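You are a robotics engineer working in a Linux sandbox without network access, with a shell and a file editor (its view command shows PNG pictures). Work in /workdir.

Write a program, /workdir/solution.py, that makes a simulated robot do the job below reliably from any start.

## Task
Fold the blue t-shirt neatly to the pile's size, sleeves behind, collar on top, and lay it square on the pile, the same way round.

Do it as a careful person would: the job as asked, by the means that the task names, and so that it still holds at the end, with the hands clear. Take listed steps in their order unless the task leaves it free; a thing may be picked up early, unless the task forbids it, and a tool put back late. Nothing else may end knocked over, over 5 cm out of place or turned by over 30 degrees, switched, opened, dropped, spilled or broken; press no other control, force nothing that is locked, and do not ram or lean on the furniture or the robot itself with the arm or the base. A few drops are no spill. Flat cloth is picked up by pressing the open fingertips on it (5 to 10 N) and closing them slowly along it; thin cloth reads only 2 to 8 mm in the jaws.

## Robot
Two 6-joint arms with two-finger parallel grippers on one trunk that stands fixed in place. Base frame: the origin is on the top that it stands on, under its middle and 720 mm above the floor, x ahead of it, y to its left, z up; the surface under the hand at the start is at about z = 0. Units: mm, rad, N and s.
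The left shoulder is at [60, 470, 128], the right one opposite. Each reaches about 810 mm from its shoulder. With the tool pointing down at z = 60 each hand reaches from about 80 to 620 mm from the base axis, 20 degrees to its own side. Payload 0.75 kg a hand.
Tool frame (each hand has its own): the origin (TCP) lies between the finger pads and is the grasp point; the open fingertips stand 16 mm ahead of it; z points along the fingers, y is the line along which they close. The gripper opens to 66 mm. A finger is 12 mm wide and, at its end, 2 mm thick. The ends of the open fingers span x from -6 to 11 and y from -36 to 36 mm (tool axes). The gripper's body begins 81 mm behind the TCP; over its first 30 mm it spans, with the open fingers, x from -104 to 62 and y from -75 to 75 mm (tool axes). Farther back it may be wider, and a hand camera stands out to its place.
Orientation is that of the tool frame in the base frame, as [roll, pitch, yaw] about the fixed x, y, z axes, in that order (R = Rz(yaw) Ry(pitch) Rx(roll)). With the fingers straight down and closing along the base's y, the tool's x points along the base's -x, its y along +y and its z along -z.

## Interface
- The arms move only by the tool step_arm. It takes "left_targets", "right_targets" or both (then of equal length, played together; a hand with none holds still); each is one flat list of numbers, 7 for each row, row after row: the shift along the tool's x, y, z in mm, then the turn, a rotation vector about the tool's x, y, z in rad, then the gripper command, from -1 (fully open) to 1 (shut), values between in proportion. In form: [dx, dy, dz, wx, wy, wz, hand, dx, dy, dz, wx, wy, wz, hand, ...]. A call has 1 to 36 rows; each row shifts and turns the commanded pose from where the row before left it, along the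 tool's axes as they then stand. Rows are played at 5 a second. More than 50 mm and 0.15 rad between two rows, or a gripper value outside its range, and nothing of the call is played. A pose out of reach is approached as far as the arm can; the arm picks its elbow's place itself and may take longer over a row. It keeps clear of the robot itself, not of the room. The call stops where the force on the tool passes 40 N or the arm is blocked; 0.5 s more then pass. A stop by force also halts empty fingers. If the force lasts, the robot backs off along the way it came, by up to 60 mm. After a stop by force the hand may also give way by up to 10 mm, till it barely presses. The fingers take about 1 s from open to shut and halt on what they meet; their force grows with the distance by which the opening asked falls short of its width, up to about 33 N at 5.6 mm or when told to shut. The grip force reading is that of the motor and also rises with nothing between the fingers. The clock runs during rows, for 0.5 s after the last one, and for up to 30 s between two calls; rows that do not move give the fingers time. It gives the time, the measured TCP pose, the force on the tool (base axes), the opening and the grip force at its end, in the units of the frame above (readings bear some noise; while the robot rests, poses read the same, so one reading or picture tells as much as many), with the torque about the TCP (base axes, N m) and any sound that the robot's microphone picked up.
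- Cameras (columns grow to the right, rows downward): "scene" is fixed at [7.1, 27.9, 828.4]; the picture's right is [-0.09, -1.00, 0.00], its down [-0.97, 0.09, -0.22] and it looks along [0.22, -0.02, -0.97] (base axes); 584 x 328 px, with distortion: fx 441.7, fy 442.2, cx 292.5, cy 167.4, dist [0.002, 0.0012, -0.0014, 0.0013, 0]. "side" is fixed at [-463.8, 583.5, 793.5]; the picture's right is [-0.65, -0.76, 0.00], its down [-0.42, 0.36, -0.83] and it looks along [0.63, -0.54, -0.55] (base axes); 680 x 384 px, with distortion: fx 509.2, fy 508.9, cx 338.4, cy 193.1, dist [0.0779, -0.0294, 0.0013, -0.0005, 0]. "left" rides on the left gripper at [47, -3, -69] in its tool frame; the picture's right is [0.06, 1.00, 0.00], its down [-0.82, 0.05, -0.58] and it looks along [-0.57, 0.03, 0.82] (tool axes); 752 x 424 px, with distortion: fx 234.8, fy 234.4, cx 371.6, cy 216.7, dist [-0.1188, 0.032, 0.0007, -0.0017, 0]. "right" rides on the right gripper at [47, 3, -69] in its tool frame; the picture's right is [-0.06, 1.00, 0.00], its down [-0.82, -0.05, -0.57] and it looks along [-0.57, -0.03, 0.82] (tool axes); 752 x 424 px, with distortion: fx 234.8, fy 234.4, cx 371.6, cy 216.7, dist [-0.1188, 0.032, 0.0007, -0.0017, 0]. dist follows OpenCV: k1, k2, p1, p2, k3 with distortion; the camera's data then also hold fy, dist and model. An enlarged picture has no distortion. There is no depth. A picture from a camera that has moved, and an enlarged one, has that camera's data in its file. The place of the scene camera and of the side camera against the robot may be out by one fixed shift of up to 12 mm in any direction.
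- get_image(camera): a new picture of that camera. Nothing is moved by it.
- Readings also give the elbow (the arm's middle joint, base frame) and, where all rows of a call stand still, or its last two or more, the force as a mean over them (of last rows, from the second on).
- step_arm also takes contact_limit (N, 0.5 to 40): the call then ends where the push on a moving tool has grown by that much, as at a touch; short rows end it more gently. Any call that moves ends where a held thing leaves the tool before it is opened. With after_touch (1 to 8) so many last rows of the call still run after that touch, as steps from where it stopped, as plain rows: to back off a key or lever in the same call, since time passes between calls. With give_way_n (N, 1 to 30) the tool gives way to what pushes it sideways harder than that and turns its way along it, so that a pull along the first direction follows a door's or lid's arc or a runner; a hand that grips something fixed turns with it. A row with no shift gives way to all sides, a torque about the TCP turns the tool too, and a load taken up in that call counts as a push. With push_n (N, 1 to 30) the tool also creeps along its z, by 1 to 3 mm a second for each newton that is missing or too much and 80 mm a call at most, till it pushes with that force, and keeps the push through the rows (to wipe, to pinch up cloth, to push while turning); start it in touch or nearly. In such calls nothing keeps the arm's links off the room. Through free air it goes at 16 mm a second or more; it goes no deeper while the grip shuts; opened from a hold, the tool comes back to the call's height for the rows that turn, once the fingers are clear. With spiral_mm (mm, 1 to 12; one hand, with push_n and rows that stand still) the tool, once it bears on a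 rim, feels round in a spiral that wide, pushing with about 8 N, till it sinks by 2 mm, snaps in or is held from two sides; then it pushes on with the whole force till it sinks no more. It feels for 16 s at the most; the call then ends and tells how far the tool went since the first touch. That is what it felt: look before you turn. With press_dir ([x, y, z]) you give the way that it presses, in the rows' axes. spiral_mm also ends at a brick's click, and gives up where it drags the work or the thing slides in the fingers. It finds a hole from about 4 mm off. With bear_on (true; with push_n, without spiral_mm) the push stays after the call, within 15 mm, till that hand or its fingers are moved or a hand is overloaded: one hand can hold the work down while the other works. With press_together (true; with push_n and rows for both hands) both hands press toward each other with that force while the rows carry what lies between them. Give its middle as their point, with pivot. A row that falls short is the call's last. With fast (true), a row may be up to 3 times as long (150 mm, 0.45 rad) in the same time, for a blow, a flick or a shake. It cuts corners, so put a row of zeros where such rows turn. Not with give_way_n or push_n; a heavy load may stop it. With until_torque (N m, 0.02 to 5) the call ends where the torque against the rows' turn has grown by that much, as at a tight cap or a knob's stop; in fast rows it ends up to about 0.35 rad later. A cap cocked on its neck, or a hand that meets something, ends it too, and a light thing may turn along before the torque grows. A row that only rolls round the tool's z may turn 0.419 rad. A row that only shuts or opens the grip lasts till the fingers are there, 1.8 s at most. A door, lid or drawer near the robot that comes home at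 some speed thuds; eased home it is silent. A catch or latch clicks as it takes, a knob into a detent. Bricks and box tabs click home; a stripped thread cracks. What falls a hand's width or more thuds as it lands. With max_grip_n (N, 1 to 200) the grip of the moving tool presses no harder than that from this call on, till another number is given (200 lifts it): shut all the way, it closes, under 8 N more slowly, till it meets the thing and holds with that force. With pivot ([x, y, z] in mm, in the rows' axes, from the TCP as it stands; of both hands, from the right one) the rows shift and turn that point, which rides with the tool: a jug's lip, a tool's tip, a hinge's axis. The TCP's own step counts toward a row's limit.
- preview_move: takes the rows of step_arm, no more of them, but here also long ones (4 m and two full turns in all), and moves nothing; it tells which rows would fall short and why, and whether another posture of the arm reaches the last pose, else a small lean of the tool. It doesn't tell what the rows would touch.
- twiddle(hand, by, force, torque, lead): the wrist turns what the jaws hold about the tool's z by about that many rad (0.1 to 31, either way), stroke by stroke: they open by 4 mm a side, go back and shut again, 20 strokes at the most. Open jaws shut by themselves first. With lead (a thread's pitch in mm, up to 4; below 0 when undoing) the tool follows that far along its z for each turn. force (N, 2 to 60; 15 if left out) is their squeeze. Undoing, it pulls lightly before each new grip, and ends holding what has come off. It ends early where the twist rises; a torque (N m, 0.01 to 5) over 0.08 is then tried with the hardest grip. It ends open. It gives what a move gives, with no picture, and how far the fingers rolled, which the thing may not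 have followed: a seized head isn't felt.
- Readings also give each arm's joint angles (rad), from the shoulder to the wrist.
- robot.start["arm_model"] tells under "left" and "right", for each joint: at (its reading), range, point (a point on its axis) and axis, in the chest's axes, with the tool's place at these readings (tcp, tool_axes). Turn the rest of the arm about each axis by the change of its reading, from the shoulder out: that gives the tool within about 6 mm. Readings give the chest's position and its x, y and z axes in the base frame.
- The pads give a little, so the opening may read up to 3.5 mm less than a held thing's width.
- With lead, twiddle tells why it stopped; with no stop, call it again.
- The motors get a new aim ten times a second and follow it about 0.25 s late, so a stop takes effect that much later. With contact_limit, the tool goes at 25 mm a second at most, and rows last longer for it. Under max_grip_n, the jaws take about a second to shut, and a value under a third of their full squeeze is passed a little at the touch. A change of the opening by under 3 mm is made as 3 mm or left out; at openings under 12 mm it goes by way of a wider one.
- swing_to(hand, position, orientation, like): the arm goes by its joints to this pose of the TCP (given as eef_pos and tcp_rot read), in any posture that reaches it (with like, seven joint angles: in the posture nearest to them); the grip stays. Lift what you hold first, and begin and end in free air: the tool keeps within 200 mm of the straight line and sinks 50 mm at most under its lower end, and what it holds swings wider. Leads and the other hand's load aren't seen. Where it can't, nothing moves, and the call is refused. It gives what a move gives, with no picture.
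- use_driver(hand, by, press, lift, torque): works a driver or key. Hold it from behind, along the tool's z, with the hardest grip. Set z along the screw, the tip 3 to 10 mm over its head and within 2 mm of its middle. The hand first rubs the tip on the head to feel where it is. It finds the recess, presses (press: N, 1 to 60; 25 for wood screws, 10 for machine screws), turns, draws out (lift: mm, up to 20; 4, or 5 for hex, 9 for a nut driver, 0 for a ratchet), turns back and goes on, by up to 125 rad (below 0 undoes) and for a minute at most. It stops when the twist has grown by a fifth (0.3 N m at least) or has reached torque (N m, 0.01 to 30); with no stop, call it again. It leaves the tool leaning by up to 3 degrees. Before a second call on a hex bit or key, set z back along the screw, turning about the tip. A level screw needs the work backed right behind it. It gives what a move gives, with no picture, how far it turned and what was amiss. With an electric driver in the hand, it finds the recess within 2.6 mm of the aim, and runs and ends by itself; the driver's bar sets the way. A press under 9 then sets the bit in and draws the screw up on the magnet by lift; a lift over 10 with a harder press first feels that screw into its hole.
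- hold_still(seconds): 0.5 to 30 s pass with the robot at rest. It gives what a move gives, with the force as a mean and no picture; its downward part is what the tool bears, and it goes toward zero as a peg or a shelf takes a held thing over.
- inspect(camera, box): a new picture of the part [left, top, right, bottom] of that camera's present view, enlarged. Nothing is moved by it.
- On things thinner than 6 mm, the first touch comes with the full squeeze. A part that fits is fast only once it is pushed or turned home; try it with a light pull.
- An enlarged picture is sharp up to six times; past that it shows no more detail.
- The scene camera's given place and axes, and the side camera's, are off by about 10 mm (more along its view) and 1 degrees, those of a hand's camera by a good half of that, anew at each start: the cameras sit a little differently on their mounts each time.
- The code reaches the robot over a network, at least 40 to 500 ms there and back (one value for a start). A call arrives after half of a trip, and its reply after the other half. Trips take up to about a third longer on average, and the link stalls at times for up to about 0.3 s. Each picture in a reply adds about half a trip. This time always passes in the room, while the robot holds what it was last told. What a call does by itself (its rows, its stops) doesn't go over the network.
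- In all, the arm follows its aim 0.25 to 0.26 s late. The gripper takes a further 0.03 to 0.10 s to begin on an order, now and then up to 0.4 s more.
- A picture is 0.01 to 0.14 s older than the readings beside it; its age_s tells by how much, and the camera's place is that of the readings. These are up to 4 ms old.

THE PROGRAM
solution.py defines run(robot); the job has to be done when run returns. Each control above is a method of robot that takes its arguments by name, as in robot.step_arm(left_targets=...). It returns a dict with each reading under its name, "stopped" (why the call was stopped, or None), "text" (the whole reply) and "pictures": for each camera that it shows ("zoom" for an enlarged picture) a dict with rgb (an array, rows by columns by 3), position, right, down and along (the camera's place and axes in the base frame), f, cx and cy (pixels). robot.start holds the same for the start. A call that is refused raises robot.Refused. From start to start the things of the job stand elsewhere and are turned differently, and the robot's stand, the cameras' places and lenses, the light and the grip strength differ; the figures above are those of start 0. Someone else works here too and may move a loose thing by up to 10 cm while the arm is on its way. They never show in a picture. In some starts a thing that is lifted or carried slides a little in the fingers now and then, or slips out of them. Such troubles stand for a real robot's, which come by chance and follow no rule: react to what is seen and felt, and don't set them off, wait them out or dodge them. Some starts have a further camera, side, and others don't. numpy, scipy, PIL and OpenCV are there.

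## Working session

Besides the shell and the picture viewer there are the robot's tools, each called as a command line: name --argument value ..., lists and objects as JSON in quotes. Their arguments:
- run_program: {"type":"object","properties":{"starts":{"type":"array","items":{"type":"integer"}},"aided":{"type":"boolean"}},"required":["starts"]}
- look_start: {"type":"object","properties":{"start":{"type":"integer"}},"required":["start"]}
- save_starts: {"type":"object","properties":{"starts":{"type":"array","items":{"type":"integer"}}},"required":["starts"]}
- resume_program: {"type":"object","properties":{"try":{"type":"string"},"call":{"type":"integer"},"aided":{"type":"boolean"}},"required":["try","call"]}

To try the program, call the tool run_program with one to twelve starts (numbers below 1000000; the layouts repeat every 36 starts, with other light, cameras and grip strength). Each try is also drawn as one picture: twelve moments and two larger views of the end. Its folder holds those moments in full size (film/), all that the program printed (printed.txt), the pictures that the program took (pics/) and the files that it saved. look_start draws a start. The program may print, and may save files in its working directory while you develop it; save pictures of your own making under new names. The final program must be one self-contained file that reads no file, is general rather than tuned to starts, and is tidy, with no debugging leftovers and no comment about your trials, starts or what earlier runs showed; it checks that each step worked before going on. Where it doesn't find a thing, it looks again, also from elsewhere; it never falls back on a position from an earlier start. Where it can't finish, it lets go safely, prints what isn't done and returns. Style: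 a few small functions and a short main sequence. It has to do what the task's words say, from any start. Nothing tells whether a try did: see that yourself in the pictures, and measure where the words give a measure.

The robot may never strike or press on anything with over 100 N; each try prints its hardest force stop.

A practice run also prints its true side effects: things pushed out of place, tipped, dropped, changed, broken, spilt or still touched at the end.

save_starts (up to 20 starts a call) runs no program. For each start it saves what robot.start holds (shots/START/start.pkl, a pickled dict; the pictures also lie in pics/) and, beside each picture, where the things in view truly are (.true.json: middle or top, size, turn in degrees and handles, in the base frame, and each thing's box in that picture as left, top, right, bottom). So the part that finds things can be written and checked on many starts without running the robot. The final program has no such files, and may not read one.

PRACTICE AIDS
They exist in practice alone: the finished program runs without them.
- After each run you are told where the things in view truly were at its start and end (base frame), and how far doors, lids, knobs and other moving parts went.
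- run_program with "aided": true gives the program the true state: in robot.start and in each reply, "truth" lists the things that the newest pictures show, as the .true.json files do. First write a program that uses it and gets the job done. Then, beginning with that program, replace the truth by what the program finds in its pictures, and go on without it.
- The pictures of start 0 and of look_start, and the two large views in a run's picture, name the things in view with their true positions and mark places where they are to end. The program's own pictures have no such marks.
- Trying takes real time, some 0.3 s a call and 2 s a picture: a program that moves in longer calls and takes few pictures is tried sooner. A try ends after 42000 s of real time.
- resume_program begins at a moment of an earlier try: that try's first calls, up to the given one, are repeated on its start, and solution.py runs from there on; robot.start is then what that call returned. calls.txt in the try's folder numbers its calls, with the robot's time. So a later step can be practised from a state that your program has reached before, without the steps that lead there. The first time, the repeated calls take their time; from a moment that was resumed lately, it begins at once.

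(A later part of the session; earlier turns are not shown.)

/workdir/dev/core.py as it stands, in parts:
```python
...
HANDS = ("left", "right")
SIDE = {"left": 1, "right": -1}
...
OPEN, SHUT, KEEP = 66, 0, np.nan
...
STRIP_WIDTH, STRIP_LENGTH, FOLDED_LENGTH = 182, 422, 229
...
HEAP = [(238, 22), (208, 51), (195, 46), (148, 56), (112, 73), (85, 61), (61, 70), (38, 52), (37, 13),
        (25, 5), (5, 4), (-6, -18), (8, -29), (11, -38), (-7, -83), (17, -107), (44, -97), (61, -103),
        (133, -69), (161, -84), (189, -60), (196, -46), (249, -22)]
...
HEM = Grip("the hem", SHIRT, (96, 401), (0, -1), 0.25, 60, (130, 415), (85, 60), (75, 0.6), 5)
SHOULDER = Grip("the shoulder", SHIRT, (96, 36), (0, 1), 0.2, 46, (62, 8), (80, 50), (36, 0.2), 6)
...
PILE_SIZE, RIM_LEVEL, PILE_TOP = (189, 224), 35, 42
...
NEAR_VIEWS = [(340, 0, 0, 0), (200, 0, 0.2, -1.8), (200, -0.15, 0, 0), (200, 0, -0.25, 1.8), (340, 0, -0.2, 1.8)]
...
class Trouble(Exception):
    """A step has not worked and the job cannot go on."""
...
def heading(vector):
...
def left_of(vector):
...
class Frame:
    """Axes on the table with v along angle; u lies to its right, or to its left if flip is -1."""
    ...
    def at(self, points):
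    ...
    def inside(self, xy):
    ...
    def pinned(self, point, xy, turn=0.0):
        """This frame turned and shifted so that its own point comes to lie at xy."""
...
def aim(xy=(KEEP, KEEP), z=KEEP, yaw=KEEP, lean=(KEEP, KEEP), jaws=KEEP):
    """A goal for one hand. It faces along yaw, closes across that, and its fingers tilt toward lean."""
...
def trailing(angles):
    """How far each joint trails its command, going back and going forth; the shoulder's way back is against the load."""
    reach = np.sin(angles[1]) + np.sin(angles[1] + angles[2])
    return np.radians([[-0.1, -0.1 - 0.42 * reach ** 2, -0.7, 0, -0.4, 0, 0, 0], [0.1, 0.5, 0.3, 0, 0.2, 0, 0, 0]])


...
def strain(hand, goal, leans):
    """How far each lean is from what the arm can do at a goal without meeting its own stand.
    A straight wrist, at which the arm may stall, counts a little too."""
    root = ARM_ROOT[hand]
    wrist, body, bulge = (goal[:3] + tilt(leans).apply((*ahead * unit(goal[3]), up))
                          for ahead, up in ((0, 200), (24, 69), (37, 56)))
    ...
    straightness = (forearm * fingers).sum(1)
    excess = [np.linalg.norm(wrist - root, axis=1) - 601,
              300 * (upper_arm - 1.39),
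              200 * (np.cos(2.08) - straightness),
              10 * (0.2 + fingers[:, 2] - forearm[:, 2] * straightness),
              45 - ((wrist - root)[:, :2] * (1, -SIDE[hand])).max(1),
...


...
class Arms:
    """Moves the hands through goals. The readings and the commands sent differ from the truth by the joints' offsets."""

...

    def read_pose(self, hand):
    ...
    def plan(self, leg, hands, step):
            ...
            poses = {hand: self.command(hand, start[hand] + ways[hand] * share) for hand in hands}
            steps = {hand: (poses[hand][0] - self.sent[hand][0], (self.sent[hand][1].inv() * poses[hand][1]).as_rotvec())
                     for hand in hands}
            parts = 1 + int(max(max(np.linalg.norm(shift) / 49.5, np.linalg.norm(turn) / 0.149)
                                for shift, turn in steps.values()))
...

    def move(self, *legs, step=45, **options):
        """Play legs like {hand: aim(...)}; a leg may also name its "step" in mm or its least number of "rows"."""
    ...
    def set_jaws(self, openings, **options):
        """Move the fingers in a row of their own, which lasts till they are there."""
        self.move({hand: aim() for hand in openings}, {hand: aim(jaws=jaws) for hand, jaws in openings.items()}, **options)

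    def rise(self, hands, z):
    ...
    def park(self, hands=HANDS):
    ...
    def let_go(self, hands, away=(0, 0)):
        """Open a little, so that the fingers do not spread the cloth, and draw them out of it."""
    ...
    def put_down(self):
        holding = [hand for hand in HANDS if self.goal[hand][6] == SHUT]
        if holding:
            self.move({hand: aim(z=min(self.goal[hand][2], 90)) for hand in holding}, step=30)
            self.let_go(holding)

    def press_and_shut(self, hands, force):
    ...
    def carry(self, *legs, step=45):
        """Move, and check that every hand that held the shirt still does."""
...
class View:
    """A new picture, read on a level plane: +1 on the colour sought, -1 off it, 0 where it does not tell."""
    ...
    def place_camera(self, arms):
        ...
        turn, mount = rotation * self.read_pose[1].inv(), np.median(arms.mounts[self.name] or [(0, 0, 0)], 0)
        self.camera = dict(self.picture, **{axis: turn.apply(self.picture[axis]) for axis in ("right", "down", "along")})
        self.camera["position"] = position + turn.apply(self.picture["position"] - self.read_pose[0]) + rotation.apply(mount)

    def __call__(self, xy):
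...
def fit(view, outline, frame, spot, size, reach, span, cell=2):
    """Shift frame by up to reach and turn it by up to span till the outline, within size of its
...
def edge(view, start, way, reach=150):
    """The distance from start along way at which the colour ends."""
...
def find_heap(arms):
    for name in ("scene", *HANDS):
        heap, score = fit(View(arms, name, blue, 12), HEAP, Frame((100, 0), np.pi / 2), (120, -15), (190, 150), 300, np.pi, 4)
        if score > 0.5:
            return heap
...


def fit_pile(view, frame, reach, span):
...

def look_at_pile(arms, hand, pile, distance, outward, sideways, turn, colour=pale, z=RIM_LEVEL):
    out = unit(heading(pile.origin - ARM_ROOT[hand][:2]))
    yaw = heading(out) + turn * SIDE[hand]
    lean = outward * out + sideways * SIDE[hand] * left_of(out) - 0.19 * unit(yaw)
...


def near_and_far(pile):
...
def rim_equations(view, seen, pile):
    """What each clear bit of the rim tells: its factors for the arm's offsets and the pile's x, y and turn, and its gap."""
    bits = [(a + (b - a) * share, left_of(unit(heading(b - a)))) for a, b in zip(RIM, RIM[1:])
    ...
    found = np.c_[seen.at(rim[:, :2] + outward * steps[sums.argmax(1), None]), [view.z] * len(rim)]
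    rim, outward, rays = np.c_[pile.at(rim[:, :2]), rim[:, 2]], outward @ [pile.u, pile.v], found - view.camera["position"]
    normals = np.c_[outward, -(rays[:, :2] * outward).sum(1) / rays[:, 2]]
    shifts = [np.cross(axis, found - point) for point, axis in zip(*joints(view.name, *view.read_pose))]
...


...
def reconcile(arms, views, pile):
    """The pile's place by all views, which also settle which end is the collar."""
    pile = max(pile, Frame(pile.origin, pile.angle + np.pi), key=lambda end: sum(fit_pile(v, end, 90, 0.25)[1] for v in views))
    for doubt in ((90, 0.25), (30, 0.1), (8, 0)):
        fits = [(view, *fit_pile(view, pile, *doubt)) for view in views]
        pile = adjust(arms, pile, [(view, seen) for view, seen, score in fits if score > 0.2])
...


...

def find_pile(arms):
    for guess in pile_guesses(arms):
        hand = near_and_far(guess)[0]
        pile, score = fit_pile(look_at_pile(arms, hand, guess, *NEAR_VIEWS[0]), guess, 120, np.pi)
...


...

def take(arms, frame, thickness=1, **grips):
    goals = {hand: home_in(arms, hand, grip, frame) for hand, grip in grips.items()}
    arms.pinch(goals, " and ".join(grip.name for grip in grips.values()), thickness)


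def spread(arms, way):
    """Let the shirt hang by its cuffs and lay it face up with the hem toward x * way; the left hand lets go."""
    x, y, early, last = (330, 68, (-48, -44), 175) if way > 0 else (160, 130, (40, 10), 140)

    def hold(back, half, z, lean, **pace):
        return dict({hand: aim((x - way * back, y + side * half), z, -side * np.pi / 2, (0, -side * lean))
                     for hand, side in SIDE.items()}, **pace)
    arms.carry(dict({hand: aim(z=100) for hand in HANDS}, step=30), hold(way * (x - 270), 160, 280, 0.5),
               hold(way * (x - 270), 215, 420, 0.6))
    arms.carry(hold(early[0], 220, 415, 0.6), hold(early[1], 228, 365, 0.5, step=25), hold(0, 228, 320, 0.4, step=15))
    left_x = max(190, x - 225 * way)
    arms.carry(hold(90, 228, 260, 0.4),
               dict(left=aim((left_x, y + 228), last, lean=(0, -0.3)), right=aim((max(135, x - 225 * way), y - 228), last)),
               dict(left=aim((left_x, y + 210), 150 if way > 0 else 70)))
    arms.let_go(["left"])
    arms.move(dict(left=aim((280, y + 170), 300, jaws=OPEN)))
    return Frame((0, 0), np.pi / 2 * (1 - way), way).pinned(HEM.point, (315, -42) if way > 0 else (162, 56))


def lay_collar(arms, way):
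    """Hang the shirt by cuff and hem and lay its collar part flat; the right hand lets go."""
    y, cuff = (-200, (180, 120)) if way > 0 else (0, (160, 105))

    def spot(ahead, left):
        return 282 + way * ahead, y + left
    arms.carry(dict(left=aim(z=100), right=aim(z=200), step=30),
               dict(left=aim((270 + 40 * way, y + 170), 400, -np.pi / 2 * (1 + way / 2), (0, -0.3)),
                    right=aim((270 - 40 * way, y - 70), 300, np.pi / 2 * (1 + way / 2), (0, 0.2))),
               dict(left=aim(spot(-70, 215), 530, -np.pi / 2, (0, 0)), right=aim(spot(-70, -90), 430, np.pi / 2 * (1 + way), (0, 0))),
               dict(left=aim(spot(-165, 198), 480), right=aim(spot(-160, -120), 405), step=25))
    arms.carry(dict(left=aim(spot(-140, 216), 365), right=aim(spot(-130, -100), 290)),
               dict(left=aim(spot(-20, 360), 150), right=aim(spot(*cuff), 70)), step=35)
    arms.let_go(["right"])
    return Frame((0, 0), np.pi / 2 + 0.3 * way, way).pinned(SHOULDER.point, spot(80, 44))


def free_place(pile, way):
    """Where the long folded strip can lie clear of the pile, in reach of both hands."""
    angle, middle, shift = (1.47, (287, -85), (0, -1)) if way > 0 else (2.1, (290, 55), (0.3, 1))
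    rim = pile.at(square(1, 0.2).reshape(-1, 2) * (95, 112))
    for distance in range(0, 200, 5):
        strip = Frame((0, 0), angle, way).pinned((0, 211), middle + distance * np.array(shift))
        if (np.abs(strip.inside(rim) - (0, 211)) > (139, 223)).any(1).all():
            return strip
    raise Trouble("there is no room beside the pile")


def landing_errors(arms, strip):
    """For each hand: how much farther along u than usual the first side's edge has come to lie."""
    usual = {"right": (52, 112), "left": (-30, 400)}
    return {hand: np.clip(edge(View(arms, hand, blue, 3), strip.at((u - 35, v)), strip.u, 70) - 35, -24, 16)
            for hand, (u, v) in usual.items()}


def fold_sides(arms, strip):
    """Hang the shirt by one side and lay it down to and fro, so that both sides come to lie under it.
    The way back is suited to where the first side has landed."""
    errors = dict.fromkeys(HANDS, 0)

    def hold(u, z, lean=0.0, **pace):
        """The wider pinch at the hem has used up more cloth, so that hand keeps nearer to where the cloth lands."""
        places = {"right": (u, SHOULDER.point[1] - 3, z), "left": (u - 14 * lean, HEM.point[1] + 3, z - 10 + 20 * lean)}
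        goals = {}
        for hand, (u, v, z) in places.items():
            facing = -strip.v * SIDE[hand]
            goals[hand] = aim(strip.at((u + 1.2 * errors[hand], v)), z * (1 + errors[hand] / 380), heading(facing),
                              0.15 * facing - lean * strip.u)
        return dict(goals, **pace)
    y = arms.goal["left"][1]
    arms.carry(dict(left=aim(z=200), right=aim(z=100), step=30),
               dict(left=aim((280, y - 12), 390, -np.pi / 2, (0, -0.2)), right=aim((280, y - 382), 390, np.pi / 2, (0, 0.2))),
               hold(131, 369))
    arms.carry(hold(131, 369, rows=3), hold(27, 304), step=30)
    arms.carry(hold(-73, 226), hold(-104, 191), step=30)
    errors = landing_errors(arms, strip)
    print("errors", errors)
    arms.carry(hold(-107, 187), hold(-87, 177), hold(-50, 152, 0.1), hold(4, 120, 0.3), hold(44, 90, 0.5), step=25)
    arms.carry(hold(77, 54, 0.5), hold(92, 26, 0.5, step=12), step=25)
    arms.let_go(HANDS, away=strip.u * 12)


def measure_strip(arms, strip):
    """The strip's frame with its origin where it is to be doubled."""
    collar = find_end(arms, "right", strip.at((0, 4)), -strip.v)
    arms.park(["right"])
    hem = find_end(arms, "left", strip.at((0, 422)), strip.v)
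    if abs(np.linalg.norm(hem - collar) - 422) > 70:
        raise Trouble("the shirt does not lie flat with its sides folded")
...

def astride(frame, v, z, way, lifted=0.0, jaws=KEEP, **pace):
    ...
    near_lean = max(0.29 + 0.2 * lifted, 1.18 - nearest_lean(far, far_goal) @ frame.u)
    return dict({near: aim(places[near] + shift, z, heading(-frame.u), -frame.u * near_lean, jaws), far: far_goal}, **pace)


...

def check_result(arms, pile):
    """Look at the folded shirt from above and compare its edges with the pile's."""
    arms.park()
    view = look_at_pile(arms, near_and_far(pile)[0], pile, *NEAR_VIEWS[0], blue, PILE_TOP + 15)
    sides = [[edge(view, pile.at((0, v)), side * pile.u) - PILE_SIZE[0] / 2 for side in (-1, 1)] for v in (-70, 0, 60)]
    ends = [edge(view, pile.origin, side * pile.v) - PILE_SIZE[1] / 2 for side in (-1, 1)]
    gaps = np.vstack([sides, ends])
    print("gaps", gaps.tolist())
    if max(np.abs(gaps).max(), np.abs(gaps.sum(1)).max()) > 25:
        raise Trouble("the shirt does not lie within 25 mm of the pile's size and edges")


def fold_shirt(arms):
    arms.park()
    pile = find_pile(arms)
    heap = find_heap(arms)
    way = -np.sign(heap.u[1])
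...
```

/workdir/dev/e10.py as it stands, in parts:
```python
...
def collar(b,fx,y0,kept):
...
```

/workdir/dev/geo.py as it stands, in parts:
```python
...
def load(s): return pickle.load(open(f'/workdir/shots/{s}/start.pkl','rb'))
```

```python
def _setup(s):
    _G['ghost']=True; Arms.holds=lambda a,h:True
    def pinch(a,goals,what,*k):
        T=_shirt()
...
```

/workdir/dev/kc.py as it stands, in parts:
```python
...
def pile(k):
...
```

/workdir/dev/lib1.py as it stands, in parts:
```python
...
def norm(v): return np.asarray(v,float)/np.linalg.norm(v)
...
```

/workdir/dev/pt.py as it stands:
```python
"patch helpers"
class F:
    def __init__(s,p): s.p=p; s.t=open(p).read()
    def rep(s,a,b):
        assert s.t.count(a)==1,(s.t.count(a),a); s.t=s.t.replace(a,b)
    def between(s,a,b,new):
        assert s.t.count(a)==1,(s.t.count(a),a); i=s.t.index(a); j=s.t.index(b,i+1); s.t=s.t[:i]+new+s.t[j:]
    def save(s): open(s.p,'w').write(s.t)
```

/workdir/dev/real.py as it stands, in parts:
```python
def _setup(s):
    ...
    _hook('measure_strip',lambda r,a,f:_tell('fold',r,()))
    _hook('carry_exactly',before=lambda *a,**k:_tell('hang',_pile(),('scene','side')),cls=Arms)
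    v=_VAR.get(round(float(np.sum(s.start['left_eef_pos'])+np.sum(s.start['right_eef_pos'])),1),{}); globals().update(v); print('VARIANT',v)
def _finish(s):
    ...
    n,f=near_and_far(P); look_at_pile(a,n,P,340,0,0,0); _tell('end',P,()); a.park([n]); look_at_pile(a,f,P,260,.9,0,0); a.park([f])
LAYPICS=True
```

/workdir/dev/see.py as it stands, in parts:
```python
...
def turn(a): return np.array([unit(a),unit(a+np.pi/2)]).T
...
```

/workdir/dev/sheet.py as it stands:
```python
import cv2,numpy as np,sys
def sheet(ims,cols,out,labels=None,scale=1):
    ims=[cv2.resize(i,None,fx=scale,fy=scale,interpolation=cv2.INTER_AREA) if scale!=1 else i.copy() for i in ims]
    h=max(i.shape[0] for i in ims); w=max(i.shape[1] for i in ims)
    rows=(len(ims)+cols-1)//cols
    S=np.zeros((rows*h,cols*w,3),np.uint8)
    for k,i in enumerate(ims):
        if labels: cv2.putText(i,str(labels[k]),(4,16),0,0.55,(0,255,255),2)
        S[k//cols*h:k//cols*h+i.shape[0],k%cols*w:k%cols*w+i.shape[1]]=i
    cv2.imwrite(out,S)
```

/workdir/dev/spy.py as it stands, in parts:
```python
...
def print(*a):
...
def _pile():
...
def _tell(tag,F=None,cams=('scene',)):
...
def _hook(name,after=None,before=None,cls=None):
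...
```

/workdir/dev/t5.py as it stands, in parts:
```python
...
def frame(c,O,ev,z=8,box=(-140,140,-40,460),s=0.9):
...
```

```bash
cd /workdir/dev; python3 - <<'E'
from pt import F
f=F('core.py')
f.rep("axis=1) - 601,","axis=1) - 600,")
f.rep("10 * (0.2 + fingers[:, 2]","10 * (0.27 + fingers[:, 2]")
f.between('def landing_errors(','def measure_strip(','''def landing_errors(arms, strip):
    """For each hand: how much farther along u than planned the first side's edge has come to lie."""
    planned = {"right": (60 - 8 * strip.flip, 112), "left": (-25 - 5 * strip.flip, 400)}
    return {hand: np.clip(edge(View(arms, hand, blue, 3), strip.at((u - 35, v)), strip.u, 70) - 35, -20, 20)
            for hand, (u, v) in planned.items()}


def fold_sides(arms, strip):
    """Hang the shirt by one side and lay it down to and fro, so that both sides come to lie under it.
    The way back is suited to where the first side has landed."""
    errors = dict.fromkeys(HANDS, 0)

    def hold(u, z, lean=0.0, **pace):
        """The wider pinch at the hem has used up more cloth, so that hand keeps nearer to where the cloth lands."""
        places = {"right": (u, SHOULDER.point[1] - 3, z),
                  "left": (u - 14 * lean, HEM.point[1] + 3, z - 10 + 20 * lean)}
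        goals = {}
        for hand, (u, v, z) in places.items():
            facing = -strip.v * SIDE[hand]
            goals[hand] = aim(strip.at((u + 1.1 * errors[hand], v)), z * (1 + errors[hand] / 380), heading(facing),
                              0.15 * facing - lean * strip.u)
        return dict(goals, **pace)

    y = arms.goal["left"][1]
    arms.carry(dict(left=aim(z=200), right=aim(z=100), step=30),
               dict(left=aim((280, y - 12), 390, -np.pi / 2, (0, -0.2)),
                    right=aim((280, y - 382), 390, np.pi / 2, (0, 0.2))),
               hold(131, 369))
    arms.carry(hold(131, 369, rows=3), hold(27, 304), step=30)
    arms.carry(hold(-73, 226), hold(-104, 191), step=30)
    errors = landing_errors(arms, strip)
    arms.carry(hold(-107, 187), hold(-87, 177), hold(-50, 152, 0.1), hold(4, 120, 0.3), hold(44, 90, 0.5), step=25)
    arms.carry(hold(77, 54, 0.5), hold(92, 26, 0.5, step=12), step=25)
    arms.let_go(HANDS, away=strip.u * 12)


''')
f.between('def check_result(','def fold_shirt(','''def check_result(arms, pile):
    """Look at the folded shirt from above and compare its size and edges with the pile's."""
    arms.park()
    view = look_at_pile(arms, near_and_far(pile)[0], pile, *NEAR_VIEWS[0], blue, PILE_TOP + 15)
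    for way, size in zip((pile.u, pile.v), PILE_SIZE):
        starts = pile.origin + np.outer((-55, 0, 55), left_of(way))
        gaps = [max(edge(view, start, side * way) for start in starts) - size / 2 for side in (-1, 1)]
        if np.abs([*gaps, sum(gaps)]).max() > 25:
            raise Trouble("the shirt does not lie within 25 mm of the pile's size and edges")


''')
f.rep('strip.at((0, 422)), strip.v)','strip.at((0, STRIP_LENGTH)), strip.v)')
f.rep('(hem - collar) - 422) > 70','(hem - collar) - STRIP_LENGTH) > 70')
f.rep('''        strip = Frame((0, 0), angle, way).pinned((0, 211), middle + distance * np.array(shift))
        if (np.abs(strip.inside(rim) - (0, 211)) > (139, 223)).any(1).all():
            return strip
''','''        strip = Frame(middle + distance * np.array(shift), angle, way)
        if (np.abs(strip.inside(rim)) > (139, 223)).any(1).all():
            return strip.pinned((0, STRIP_LENGTH / 2), strip.origin)
''')
f.rep('''        if holding:
            self.move({hand: aim(z=min(self.goal[hand][2], 90)) for hand in holding}, step=30)
''','''        if holding:
            with suppress(Trouble):
                self.move({hand: aim(z=min(self.goal[hand][2], 90)) for hand in holding}, step=30)
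''')
f.save()
E
python3 kc.py core.py | awk '{print}' | cut -c1-8,75-160 | sort -k5,5n | head -14; awk 'length>120 {print NR": "length}' core.py | tr '\n' ' '
```

```text
10 B n 9an 0.43 0.50 | pitch 0.30 roll -0.19  1.03 d 0.21 yaw d 0.07 r 197 far 601 lean 1.04 1
15 A n 8an 0.43 0.50 | pitch 0.29 roll -1.05 -0.15 d 0.28 yaw d 0.05 r 198 far 601 lean 1.11 1
24 A n 8an 0.43 0.50 | pitch 0.28 roll -1.05  0.14 d 0.23 yaw d 0.05 r 198 far 601 lean 1.05 1
 0 A n 8an 0.44 0.50 | pitch 0.25 roll -1.04  0.33 d 0.16 yaw d 0.04 r 195 far 602 lean 1.04 1
 2 A n 8an 0.44 0.50 | pitch 0.23 roll -1.04  0.48 d 0.19 yaw d 0.04 r 198 far 601 lean 1.04 1
 6 A n 8an 0.44 0.50 | pitch 0.23 roll -1.03  0.53 d 0.20 yaw d 0.04 r 198 far 601 lean 1.04 1
12 A n 8an 0.44 0.50 | pitch 0.52 roll -1.18 -0.26 d 0.17 yaw d 0.07 r 198 far 601 lean 1.11 1
13 A n 9an 0.44 0.50 | pitch 0.34 roll -1.04  1.06 d 0.30 yaw d 0.06 r 195 far 601 lean 1.00 1
14 A n 8an 0.44 0.50 | pitch 0.28 roll -1.04  0.88 d 0.22 yaw d 0.06 r 198 far 601 lean 0.99 1
17 A n 8an 0.44 0.49 | pitch 0.45 roll -1.04  1.10 d 0.23 yaw d 0.05 r 198 far 601 lean 1.04 1
18 B n 8an 0.44 0.50 | pitch 0.80 roll  0.23  1.16 d 0.07 yaw d 0.09 r 194 far 600 lean 1.03 1
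20 B n 8an 0.44 0.50 | pitch 0.44 roll  0.23  1.07 d 0.15 yaw d 0.07 r 197 far 601 lean 1.05 1
22 A n 8an 0.44 0.50 | pitch 0.23 roll -1.04  0.71 d 0.23 yaw d 0.05 r 198 far 601 lean 1.03 1
23 A n 8an 0.44 0.50 | pitch 0.38 roll -1.09 -0.26 d 0.13 yaw d 0.05 r 198 far 601 lean 1.05 1
141: 121 205: 121 261: 121 292: 123 429: 121 430: 125 506: 126 530: 124 536: 123 562: 127 625: 124 641: 134 719: 123 
```

```bash
cd /workdir/dev; python3 - <<'E'
from pt import F
f=F('core.py')
f.rep('''"""How far each joint trails its command, going back and going forth; the shoulder's way back is against the load."""''',
 '''"""How far each joint trails its command, going back and forth; the shoulder's way back is against the load."""''')
f.rep('''"""Moves the hands through goals. The readings and the commands sent differ from the truth by the joints' offsets."""''',
 '''"""Moves the hands through goals. Readings and commands differ from the real poses by the joints' offsets."""''')
f.rep('''            steps = {hand: (poses[hand][0] - self.sent[hand][0], (self.sent[hand][1].inv() * poses[hand][1]).as_rotvec())
                     for hand in hands}
''','''            steps = {hand: (position - self.sent[hand][0], (self.sent[hand][1].inv() * rotation).as_rotvec())
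                     for hand, (position, rotation) in poses.items()}
''')
f.rep('''        self.move({hand: aim() for hand in openings}, {hand: aim(jaws=jaws) for hand, jaws in openings.items()}, **options)
''','''        still = {hand: aim() for hand in openings}
        self.move(still, {hand: aim(jaws=jaws) for hand, jaws in openings.items()}, **options)
''')
f.rep('''        self.camera = dict(self.picture, **{axis: turn.apply(self.picture[axis]) for axis in ("right", "down", "along")})
        self.camera["position"] = position + turn.apply(self.picture["position"] - self.read_pose[0]) + rotation.apply(mount)
''','''        axes = {axis: turn.apply(self.picture[axis]) for axis in ("right", "down", "along")}
        from_tool = turn.apply(self.picture["position"] - self.read_pose[0]) + rotation.apply(mount)
        self.camera = dict(self.picture, position=position + from_tool, **axes)
''')
f.rep('''    for name in ("scene", *HANDS):
        heap, score = fit(View(arms, name, blue, 12), HEAP, Frame((100, 0), np.pi / 2), (120, -15), (190, 150), 300, np.pi, 4)
''','''    """The crumpled shirt's frame, as the first camera that sees it well has it."""
    for name in ("scene", *HANDS):
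        view = View(arms, name, blue, 12)
        heap, score = fit(view, HEAP, Frame((100, 0), np.pi / 2), (120, -15), (190, 150), 300, np.pi, 4)
''')
f.rep('''"""What each clear bit of the rim tells: its factors for the arm's offsets and the pile's x, y and turn, and its gap."""''',
 '''"""For each clear bit of the rim: its factors for the arm's offsets and the pile's x, y and turn, and its gap."""''')
f.rep('''    rim, outward, rays = np.c_[pile.at(rim[:, :2]), rim[:, 2]], outward @ [pile.u, pile.v], found - view.camera["position"]
''','''    rim, outward = np.c_[pile.at(rim[:, :2]), rim[:, 2]], outward @ [pile.u, pile.v]
    rays = found - view.camera["position"]
''')
f.rep('''    pile = max(pile, Frame(pile.origin, pile.angle + np.pi), key=lambda end: sum(fit_pile(v, end, 90, 0.25)[1] for v in views))
''','''    pile = max(pile, Frame(pile.origin, pile.angle + np.pi),
               key=lambda frame: sum(fit_pile(view, frame, 90, 0.25)[1] for view in views))
''')
f.between('def spread(','def free_place(','''def spread(arms, way):
    """Let the shirt hang by its cuffs and lay it face up with the hem toward x * way; the left hand lets go.
    Gives the frame in which the hem is to be expected."""
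    x, y, early, last = (330, 68, (-48, -44), 175) if way > 0 else (160, 130, (40, 10), 140)

    def hold(back, half, z, lean, **pace):
        return dict({hand: aim((x - way * back, y + side * half), z, -side * np.pi / 2, (0, -side * lean))
                     for hand, side in SIDE.items()}, **pace)

    arms.carry(dict({hand: aim(z=100) for hand in HANDS}, step=30), hold(way * (x - 270), 160, 280, 0.5),
               hold(way * (x - 270), 215, 420, 0.6))
    arms.carry(hold(early[0], 220, 415, 0.6), hold(early[1], 228, 365, 0.5, step=25), hold(0, 228, 320, 0.4, step=15))
    left_x = max(190, x - 225 * way)
    arms.carry(hold(90, 228, 260, 0.4),
               dict(left=aim((left_x, y + 228), last, lean=(0, -0.3)),
                    right=aim((max(135, x - 225 * way), y - 228), last)),
               dict(left=aim((left_x, y + 210), 150 if way > 0 else 70)))
    arms.let_go(["left"])
    arms.move(dict(left=aim((280, y + 170), 300, jaws=OPEN)))
    return Frame((0, 0), np.pi / 2 * (1 - way), way).pinned(HEM.point, (315, -42) if way > 0 else (162, 56))


def lay_collar(arms, way):
    """Hang the shirt by cuff and hem and lay its collar part flat; the right hand lets go.
    Gives the frame in which the shoulder is to be expected."""
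    y, cuff = (-200, (180, 120)) if way > 0 else (0, (160, 105))

    def spot(ahead, left):
        return 282 + way * ahead, y + left

    arms.carry(dict(left=aim(z=100), right=aim(z=200), step=30),
               dict(left=aim((270 + 40 * way, y + 170), 400, -np.pi / 2 * (1 + way / 2), (0, -0.3)),
                    right=aim((270 - 40 * way, y - 70), 300, np.pi / 2 * (1 + way / 2), (0, 0.2))),
               dict(left=aim(spot(-70, 215), 530, -np.pi / 2, (0, 0)),
                    right=aim(spot(-70, -90), 430, np.pi / 2 * (1 + way), (0, 0))),
               dict(left=aim(spot(-165, 198), 480), right=aim(spot(-160, -120), 405), step=25))
    arms.carry(dict(left=aim(spot(-140, 216), 365), right=aim(spot(-130, -100), 290)),
               dict(left=aim(spot(-20, 360), 150), right=aim(spot(*cuff), 70)), step=35)
    arms.let_go(["right"])
    return Frame((0, 0), np.pi / 2 + 0.3 * way, way).pinned(SHOULDER.point, spot(80, 44))


''')
f.rep('''    return dict({near: aim(places[near] + shift, z, heading(-frame.u), -frame.u * near_lean, jaws), far: far_goal}, **pace)
''','''    near_goal = aim(places[near] + shift, z, heading(-frame.u), -frame.u * near_lean, jaws)
    return dict({near: near_goal, far: far_goal}, **pace)
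''')
f.rep('''def take(arms, frame, thickness=1, **grips):
''','''def take(arms, frame, thickness=1, **grips):
    """Find and pinch the grips that are named for the hands, looking first where frame has them."""
''')
f.rep('''def find_pile(arms):
''','''def find_pile(arms):
    """The pile's frame, with v toward its collar."""
''')
f.rep('''def look_at_pile(arms, hand, pile, distance, outward, sideways, turn, colour=pale, z=RIM_LEVEL):
''','''def look_at_pile(arms, hand, pile, distance, outward, sideways, turn, colour=pale, z=RIM_LEVEL):
    """Aim a hand's camera at the pile and give its view."""
''')
f.rep('''def fold_shirt(arms):
    arms.park()
''','''def fold_shirt(arms):
    """The whole job. way is 1 where the shirt's hem is to be spread away from the robot, and -1 where toward it."""
    arms.park()
''')
f.save()
f=F('real.py')
f.rep('''    _hook('carry_exactly',before=lambda *a,**k:_tell('hang',_pile(),('scene','side')),cls=Arms)
''','''    _hook('landing_errors',lambda r,*a:print('errors',r))
''')
f.rep('LAYPICS=True','LAYPICS=False')
f.save()
E
awk 'length>120 {print NR": "length}' core.py | tr '\n' ' '; wc -l core.py; python3 -m pyflakes core.py 2>&1 | head; cat core.py spy.py ghost.py > ../solution.py; for k in 34 5; do timeout 500 python3 fake.py $k 2>/dev/null; grep -c . /tmp/log.txt; grep -A8 "CRASH" /tmp/log.txt; grep "Not done\|WARN" /tmp/log.txt | cut -c1-400; done; cp core.py core_v8.py
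```

```text
791 core.py
python3.13: No module named pyflakes
194
CRASH Traceback (most recent call last):
  File "solution.py", line 881, in run
    try: _setup(s); _run(s); _finish(s)
                    ~~~~^^^
  File "solution.py", line 785, in run
    fold_shirt(arms)
    ~~~~~~~~~~^^^^^^
  File "solution.py", line 778, in fold_shirt
    lay_on_pile(arms, fold, pile)
WARN spread/basel:-42 fold_sides/windowr:-18
194
CRASH Traceback (most recent call last):
  File "solution.py", line 881, in run
    try: _setup(s); _run(s); _finish(s)
                    ~~~~^^^
  File "solution.py", line 785, in run
    fold_shirt(arms)
    ~~~~~~~~~~^^^^^^
  File "solution.py", line 778, in fold_shirt
    lay_on_pile(arms, fold, pile)
WARN take.home_in/polel:-37 lay_collar/baser:-11
```

```bash
cd /workdir/dev; grep -A16 CRASH /tmp/log.txt | tail -5; sed -i 's/def pinch(a,goals,what,\*k):/def pinch(a,goals,what,*k,**kw):/' ghost.py; cat core.py spy.py ghost.py > ../solution.py; for k in 34 5; do timeout 250 python3 fake.py $k 2>/dev/null; grep -c . /tmp/log.txt; grep -A18 "CRASH" /tmp/log.txt; grep "Not done\|WARN" /tmp/log.txt | cut -c1-400; done
```

```text
    ~~~~~~~~~~^^^^^^^^^^^^^^^^^^^^^^^^^^^^^^^^^^^^^^^^^^^^^^^^^^^^^^^^^^^^^^^^^^^^^^^^^^^^^^^^^^^^
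TypeError: _setup.<locals>.pinch() got an unexpected keyword argument 'thickness'

WARN take.home_in/polel:-37 lay_collar/baser:-11
total wall 5
223
Not done: the shirt does not lie within 25 mm of the pile's size and edges
WARN spread/basel:-42 fold_sides/windowr:-18 lay_on_pile/windowl:-21 lay_on_pile/polel:-33 lay_on_pile.let_go.set_jaws/polel:-33 lay_on_pile.let_go/polel:-11 check_result.park/polel:-22
226
Not done: the shirt does not lie within 25 mm of the pile's size and edges
WARN take.home_in/polel:-37 lay_collar/baser:-11 lay_on_pile/poler:-20 lay_on_pile/basel:-68
```

run_program --starts '[41,82,56,69,39,51,144,60,106,68,64,57]' --aided true

```text
start 41: the program ran to its end; ended at 156 s after 111 calls; force stops 0; side effects: none; picture: runs/029_start41/film.png
truly, at the start (base frame, mm): blue t-shirt middle [161.0, -160.0, 25.0], its own corners (two of the hem, then the upper outer ends) [[201.0, -168.0, 2.0], [153.0, -126.0, 39.0], [122.0, -58.0, 18.0], [229.0, -255.0, 1.0]], the middle of its top edge [34.0, -127.0, 5.0], 23% lying open
truly, at the end (base frame, mm): blue t-shirt middle [161.0, -160.0, 25.0], its own corners (two of the hem, then the upper outer ends) [[201.0, -168.0, 2.0], [153.0, -126.0, 39.0], [122.0, -58.0, 18.0], [229.0, -255.0, 1.0]], the middle of its top edge [34.0, -127.0, 5.0], 23% lying open; folded t-shirt middle [140.0, 219.0, 31.0], turned 62.0 degrees; folded t-shirt middle [132.0, 216.0, 10.0], turned 59.0 degrees

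start 82: the program ran to its end; ended at 203 s after 110 calls; force stops 0; side effects: none; picture: runs/029_start82/film.png
truly, at the start (base frame, mm): blue t-shirt middle [193.0, -71.0, 25.0], its own corners (two of the hem, then the upper outer ends) [[223.0, -99.0, 2.0], [204.0, -38.0, 39.0], [212.0, 36.0, 18.0], [203.0, -188.0, 1.0]], the middle of its top edge [102.0, 23.0, 5.0], 23% lying open; folded t-shirt middle [231.0, 267.0, 31.0], turned 85.0 degrees; folded t-shirt middle [221.0, 268.0, 10.0], turned 82.0 degrees
truly, at the end (base frame, mm): blue t-shirt middle [193.0, -71.0, 25.0], its own corners (two of the hem, then the upper outer ends) [[223.0, -99.0, 2.0], [204.0, -38.0, 39.0], [212.0, 36.0, 18.0], [203.0, -188.0, 1.0]], the middle of its top edge [102.0, 23.0, 5.0], 23% lying open; folded t-shirt middle [231.0, 267.0, 31.0], turned 85.0 degrees; folded t-shirt middle [221.0, 268.0, 10.0], turned 82.0 degrees

start 56: the program ran to its end; ended at 155 s after 110 calls; force stops 0; side effects: none; picture: runs/029_start56/film.png
truly, at the start (base frame, mm): blue t-shirt middle [230.0, -15.0, 25.0], its own corners (two of the hem, then the upper outer ends) [[266.0, -33.0, 2.0], [231.0, 20.0, 39.0], [221.0, 94.0, 18.0], [269.0, -125.0, 1.0]], the middle of its top edge [117.0, 52.0, 5.0], 23% lying open; folded t-shirt middle [230.0, 285.0, 31.0], turned 103.0 degrees; folded t-shirt middle [220.0, 273.0, 10.0], turned 101.0 degrees
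truly, at the end (base frame, mm): blue t-shirt middle [230.0, -15.0, 25.0], its own corners (two of the hem, then the upper outer ends) [[266.0, -33.0, 2.0], [231.0, 20.0, 39.0], [221.0, 94.0, 18.0], [269.0, -125.0, 1.0]], the middle of its top edge [117.0, 52.0, 5.0], 23% lying open; folded t-shirt middle [230.0, 285.0, 31.0], turned 103.0 degrees; folded t-shirt middle [220.0, 273.0, 10.0], turned 101.0 degrees

start 69: the program ran to its end; ended at 160 s after 110 calls; force stops 0; side effects: none; picture: runs/029_start69/film.png
truly, at the start (base frame, mm): blue t-shirt middle [159.0, -124.0, 25.0], its own corners (two of the hem, then the upper outer ends) [[199.0, -128.0, 2.0], [148.0, -91.0, 38.0], [113.0, -26.0, 16.0], [234.0, -213.0, 1.0]], the middle of its top edge [30.0, -100.0, 5.0], 22% lying open
truly, at the end (base frame, mm): blue t-shirt middle [159.0, -124.0, 25.0], its own corners (two of the hem, then the upper outer ends) [[199.0, -128.0, 2.0], [148.0, -91.0, 38.0], [113.0, -26.0, 16.0], [234.0, -213.0, 1.0]], the middle of its top edge [30.0, -100.0, 5.0], 22% lying open; folded t-shirt middle [81.0, 218.0, 31.0], turned 62.0 degrees; folded t-shirt middle [72.0, 215.0, 10.0], turned 59.0 degrees

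start 39: the program ran to its end; ended at 170 s after 110 calls; force stops 0; side effects: none; picture: runs/029_start39/film.png
truly, at the start (base frame, mm): blue t-shirt middle [216.0, 14.0, 25.0], its own corners (two of the hem, then the upper outer ends) [[185.0, 40.0, 2.0], [207.0, -20.0, 39.0], [200.0, -94.0, 18.0], [203.0, 130.0, 1.0]], the middle of its top edge [310.0, -77.0, 5.0], 22% lying open; folded t-shirt middle [188.0, -274.0, 31.0], turned -100.0 degrees; folded t-shirt middle [198.0, -277.0, 10.0], turned -103.0 degrees
truly, at the end (base frame, mm): blue t-shirt middle [216.0, 14.0, 25.0], its own corners (two of the hem, then the upper outer ends) [[185.0, 40.0, 2.0], [207.0, -20.0, 39.0], [200.0, -94.0, 18.0], [203.0, 130.0, 1.0]], the middle of its top edge [310.0, -77.0, 5.0], 22% lying open; folded t-shirt middle [188.0, -274.0, 31.0], turned -100.0 degrees; folded t-shirt middle [198.0, -277.0, 10.0], turned -103.0 degrees

start 51: the program ran to its end; ended at 191 s after 110 calls; force stops 0; side effects: none; picture: runs/029_start51/film.png
truly, at the start (base frame, mm): blue t-shirt middle [254.0, 67.0, 25.0], its own corners (two of the hem, then the upper outer ends) [[213.0, 66.0, 2.0], [269.0, 36.0, 39.0], [315.0, -24.0, 18.0], [167.0, 145.0, 1.0]], the middle of its top edge [385.0, 62.0, 5.0], 22% lying open; folded t-shirt middle [186.0, -252.0, 31.0], turned -91.0 degrees; folded t-shirt middle [196.0, -251.0, 10.0], turned -94.0 degrees
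truly, at the end (base frame, mm): blue t-shirt middle [254.0, 67.0, 25.0], its own corners (two of the hem, then the upper outer ends) [[213.0, 66.0, 2.0], [269.0, 36.0, 39.0], [315.0, -24.0, 18.0], [167.0, 145.0, 1.0]], the middle of its top edge [385.0, 62.0, 5.0], 22% lying open; folded t-shirt middle [186.0, -252.0, 31.0], turned -91.0 degrees; folded t-shirt middle [196.0, -251.0, 10.0], turned -94.0 degrees

start 144: the program ran to its end; ended at 142 s after 102 calls; force stops 0; side effects: none; picture: runs/029_start144/film.png
truly, at the start (base frame, mm): blue t-shirt middle [229.0, 65.0, 25.0], its own corners (two of the hem, then the upper outer ends) [[196.0, 89.0, 2.0], [222.0, 31.0, 39.0], [220.0, -44.0, 18.0], [208.0, 180.0, 1.0]], the middle of its top edge [329.0, -20.0, 5.0], 23% lying open; folded t-shirt middle [280.0, -223.0, 31.0], turned -78.0 degrees; folded t-shirt middle [290.0, -211.0, 10.0], turned -81.0 degrees
truly, at the end (base frame, mm): blue t-shirt middle [231.0, 67.0, 25.0], its own corners (two of the hem, then the upper outer ends) [[196.0, 89.0, 2.0], [228.0, 42.0, 39.0], [219.0, -42.0, 21.0], [208.0, 180.0, 1.0]], the middle of its top edge [329.0, -19.0, 5.0], 22% lying open; folded t-shirt middle [280.0, -223.0, 31.0], turned -78.0 degrees; folded t-shirt middle [290.0, -211.0, 10.0], turned -81.0 degrees

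start 60: the program ran to its end; ended at 197 s after 110 calls; force stops 0; side effects: none; picture: runs/029_start60/film.png
truly, at the start (base frame, mm): blue t-shirt middle [260.0, 79.0, 25.0], its own corners (two of the hem, then the upper outer ends) [[220.0, 85.0, 2.0], [270.0, 45.0, 39.0], [303.0, -22.0, 18.0], [189.0, 171.0, 1.0]], the middle of its top edge [388.0, 50.0, 5.0], 23% lying open; folded t-shirt middle [144.0, -235.0, 31.0], turned -92.0 degrees; folded t-shirt middle [154.0, -234.0, 10.0], turned -94.0 degrees
truly, at the end (base frame, mm): blue t-shirt middle [260.0, 79.0, 25.0], its own corners (two of the hem, then the upper outer ends) [[220.0, 85.0, 2.0], [270.0, 45.0, 39.0], [303.0, -22.0, 18.0], [189.0, 171.0, 1.0]], the middle of its top edge [388.0, 50.0, 5.0], 23% lying open; folded t-shirt middle [144.0, -235.0, 31.0], turned -92.0 degrees; folded t-shirt middle [154.0, -234.0, 10.0], turned -94.0 degrees

start 106: the program ran to its end; ended at 143 s after 102 calls; force stops 0; side effects: none; picture: runs/029_start106/film.png
truly, at the start (base frame, mm): blue t-shirt middle [190.0, 74.0, 25.0], its own corners (two of the hem, then the upper outer ends) [[153.0, 89.0, 2.0], [192.0, 39.0, 39.0], [209.0, -34.0, 18.0], [143.0, 181.0, 1.0]], the middle of its top edge [308.0, 16.0, 5.0], 22% lying open; folded t-shirt middle [197.0, -167.0, 31.0], turned -76.0 degrees; folded t-shirt middle [207.0, -154.0, 10.0], turned -78.0 degrees
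truly, at the end (base frame, mm): blue t-shirt middle [190.0, 74.0, 25.0], its own corners (two of the hem, then the upper outer ends) [[153.0, 89.0, 2.0], [192.0, 39.0, 39.0], [209.0, -34.0, 18.0], [143.0, 181.0, 1.0]], the middle of its top edge [308.0, 16.0, 5.0], 22% lying open; folded t-shirt middle [197.0, -167.0, 31.0], turned -76.0 degrees; folded t-shirt middle [207.0, -154.0, 10.0], turned -78.0 degrees

start 68: the program ran to its end; ended at 202 s after 110 calls; force stops 0; side effects: none; picture: runs/029_start68/film.png
truly, at the start (base frame, mm): blue t-shirt middle [210.0, -68.0, 25.0], its own corners (two of the hem, then the upper outer ends) [[246.0, -87.0, 2.0], [213.0, -33.0, 39.0], [204.0, 41.0, 18.0], [247.0, -179.0, 1.0]], the middle of its top edge [99.0, 2.0, 5.0], 22% lying open; folded t-shirt middle [153.0, 180.0, 31.0], turned 81.0 degrees; folded t-shirt middle [143.0, 183.0, 10.0], turned 78.0 degrees
truly, at the end (base frame, mm): blue t-shirt middle [210.0, -68.0, 25.0], its own corners (two of the hem, then the upper outer ends) [[246.0, -87.0, 2.0], [213.0, -33.0, 39.0], [204.0, 41.0, 18.0], [247.0, -179.0, 1.0]], the middle of its top edge [99.0, 2.0, 5.0], 22% lying open; folded t-shirt middle [153.0, 180.0, 31.0], turned 81.0 degrees; folded t-shirt middle [143.0, 183.0, 10.0], turned 78.0 degrees

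start 64: the program ran to its end; ended at 143 s after 102 calls; force stops 0; side effects: none; picture: runs/029_start64/film.png
truly, at the start (base frame, mm): blue t-shirt middle [178.0, -77.0, 25.0], its own corners (two of the hem, then the upper outer ends) [[213.0, -97.0, 2.0], [180.0, -42.0, 39.0], [172.0, 32.0, 18.0], [212.0, -189.0, 1.0]], the middle of its top edge [68.0, -6.0, 5.0], 22% lying open; folded t-shirt middle [273.0, 261.0, 31.0], turned 65.0 degrees; folded t-shirt middle [264.0, 257.0, 10.0], turned 63.0 degrees
truly, at the end (base frame, mm): blue t-shirt middle [178.0, -77.0, 25.0], its own corners (two of the hem, then the upper outer ends) [[213.0, -97.0, 2.0], [180.0, -42.0, 39.0], [172.0, 32.0, 18.0], [212.0, -189.0, 1.0]], the middle of its top edge [68.0, -6.0, 5.0], 22% lying open; folded t-shirt middle [273.0, 261.0, 31.0], turned 65.0 degrees; folded t-shirt middle [264.0, 257.0, 10.0], turned 63.0 degrees

start 57: the program ran to its end; ended at 185 s after 110 calls; force stops 0; side effects: none; picture: runs/029_start57/film.png
truly, at the start (base frame, mm): blue t-shirt middle [230.0, 61.0, 25.0], its own corners (two of the hem, then the upper outer ends) [[199.0, 87.0, 2.0], [221.0, 27.0, 39.0], [215.0, -48.0, 18.0], [217.0, 177.0, 1.0]], the middle of its top edge [325.0, -30.0, 5.0], 23% lying open; folded t-shirt middle [244.0, -244.0, 31.0], turned -115.0 degrees; folded t-shirt middle [253.0, -239.0, 10.0], turned -118.0 degrees
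truly, at the end (base frame, mm): blue t-shirt middle [230.0, 61.0, 25.0], its own corners (two of the hem, then the upper outer ends) [[199.0, 87.0, 2.0], [221.0, 27.0, 39.0], [215.0, -48.0, 18.0], [217.0, 177.0, 1.0]], the middle of its top edge [325.0, -30.0, 5.0], 23% lying open; folded t-shirt middle [244.0, -244.0, 31.0], turned -115.0 degrees; folded t-shirt middle [253.0, -239.0, 10.0], turned -118.0 degrees
```

```bash
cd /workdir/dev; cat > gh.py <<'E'
from off import *
import re
for d in sorted(glob.glob(f'/workdir/runs/{sys.argv[1]}_*'),key=lambda d:int(d.split('start')[-1])):
    k=d.split('start')[-1]; L=pickle.load(open(d+'/log.pkl','rb')); T=open(d+'/log.txt').read()
    M=[e for e in L if isinstance(e[0],str) and isinstance(e[1],dict) and 'left_joint angles' in e[1]]
    p=min((e[1][h+'_joint angles'][5],e[0],h[0]) for e in M for h in HANDS); r=max((abs(e[1][h+'_joint angles'][4]),e[0],h[0]) for e in M for h in HANDS)
    tag=None; worst=(0,'')
    for l in T.split('\n'):
        m=re.match(r'\d+ (\S+) wall',l)
        if m: tag=m[1]
        m=re.search(r'off \[(.*?)\]',l)
        if m: worst=max(worst,(round(np.linalg.norm(np.array(m[1].split(),float))),tag))
    print(k.rjust(3),int(k)%36,'pitch',p,'roll',r,'off',worst,re.findall('Not done: (.*)|(CRASH)',T))
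E
python3 gh.py 029 | cut -c1-240
```

```text
 39 3 pitch (0.253, 'lay_on_pile', 'l') roll (0.941, 'lay_on_pile', 'l') off (25, 'lay_on_pile') [("the shirt does not lie within 25 mm of the pile's size and edges", '')]
 41 5 pitch (0.403, 'check_result.park.rise', 'r') roll (0.969, 'lay_on_pile', 'r') off (28, 'lay_on_pile') [("the shirt does not lie within 25 mm of the pile's size and edges", '')]
 51 15 pitch (0.312, 'check_result.park.rise', 'l') roll (0.74, 'lay_on_pile', 'l') off (26, 'measure_strip.park.rise') [("the shirt does not lie within 25 mm of the pile's size and edges", '')]
 56 20 pitch (0.379, 'check_result.park.rise', 'r') roll (0.998, 'lay_on_pile', 'r') off (23, 'check_result.park.rise') [("the shirt does not lie within 25 mm of the pile's size and edges", '')]
 57 21 pitch (0.168, 'lay_on_pile', 'l') roll (1.129, 'check_result.park.rise', 'l') off (22, 'measure_strip.park.rise') [("the shirt does not lie within 25 mm of the pile's size and edges", '')]
 60 24 pitch (0.258, 'check_result.park.rise', 'l') roll (0.745, 'lay_on_pile.pinch', 'l') off (18, 'take.home_in') [("the shirt does not lie within 25 mm of the pile's size and edges", '')]
 64 28 pitch (0.745, 'take.home_in', 'r') roll (0.719, 'lay_on_pile', 'r') off (460, 'lay_on_pile') [('an arm fell short of its goal', '')]
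 68 32 pitch (0.269, 'lay_on_pile', 'r') roll (0.801, 'lay_on_pile', 'r') off (22, 'measure_strip.park.rise') [("the shirt does not lie within 25 mm of the pile's size and edges", '')]
 69 33 pitch (0.408, 'lay_on_pile', 'r') roll (0.911, 'check_result.park.rise', 'r') off (26, 'lay_collar') [("the shirt does not lie within 25 mm of the pile's size and edges", '')]
 82 10 pitch (0.367, 'lay_on_pile', 'r') roll (0.892, 'lay_on_pile', 'r') off (23, 'lay_on_pile.let_go') [("the shirt does not lie within 25 mm of the pile's size and edges", '')]
106 34 pitch (0.623, 'fold_sides', 'r') roll (0.836, 'lay_on_pile', 'l') off (291, 'lay_on_pile') [('an arm fell short of its goal', '')]
144 0 pitch (0.661, 'fold_sides', 'r') roll (0.689, 'park.rise', 'l') off (453, 'lay_on_pile') [('an arm fell short of its goal', '')]
```

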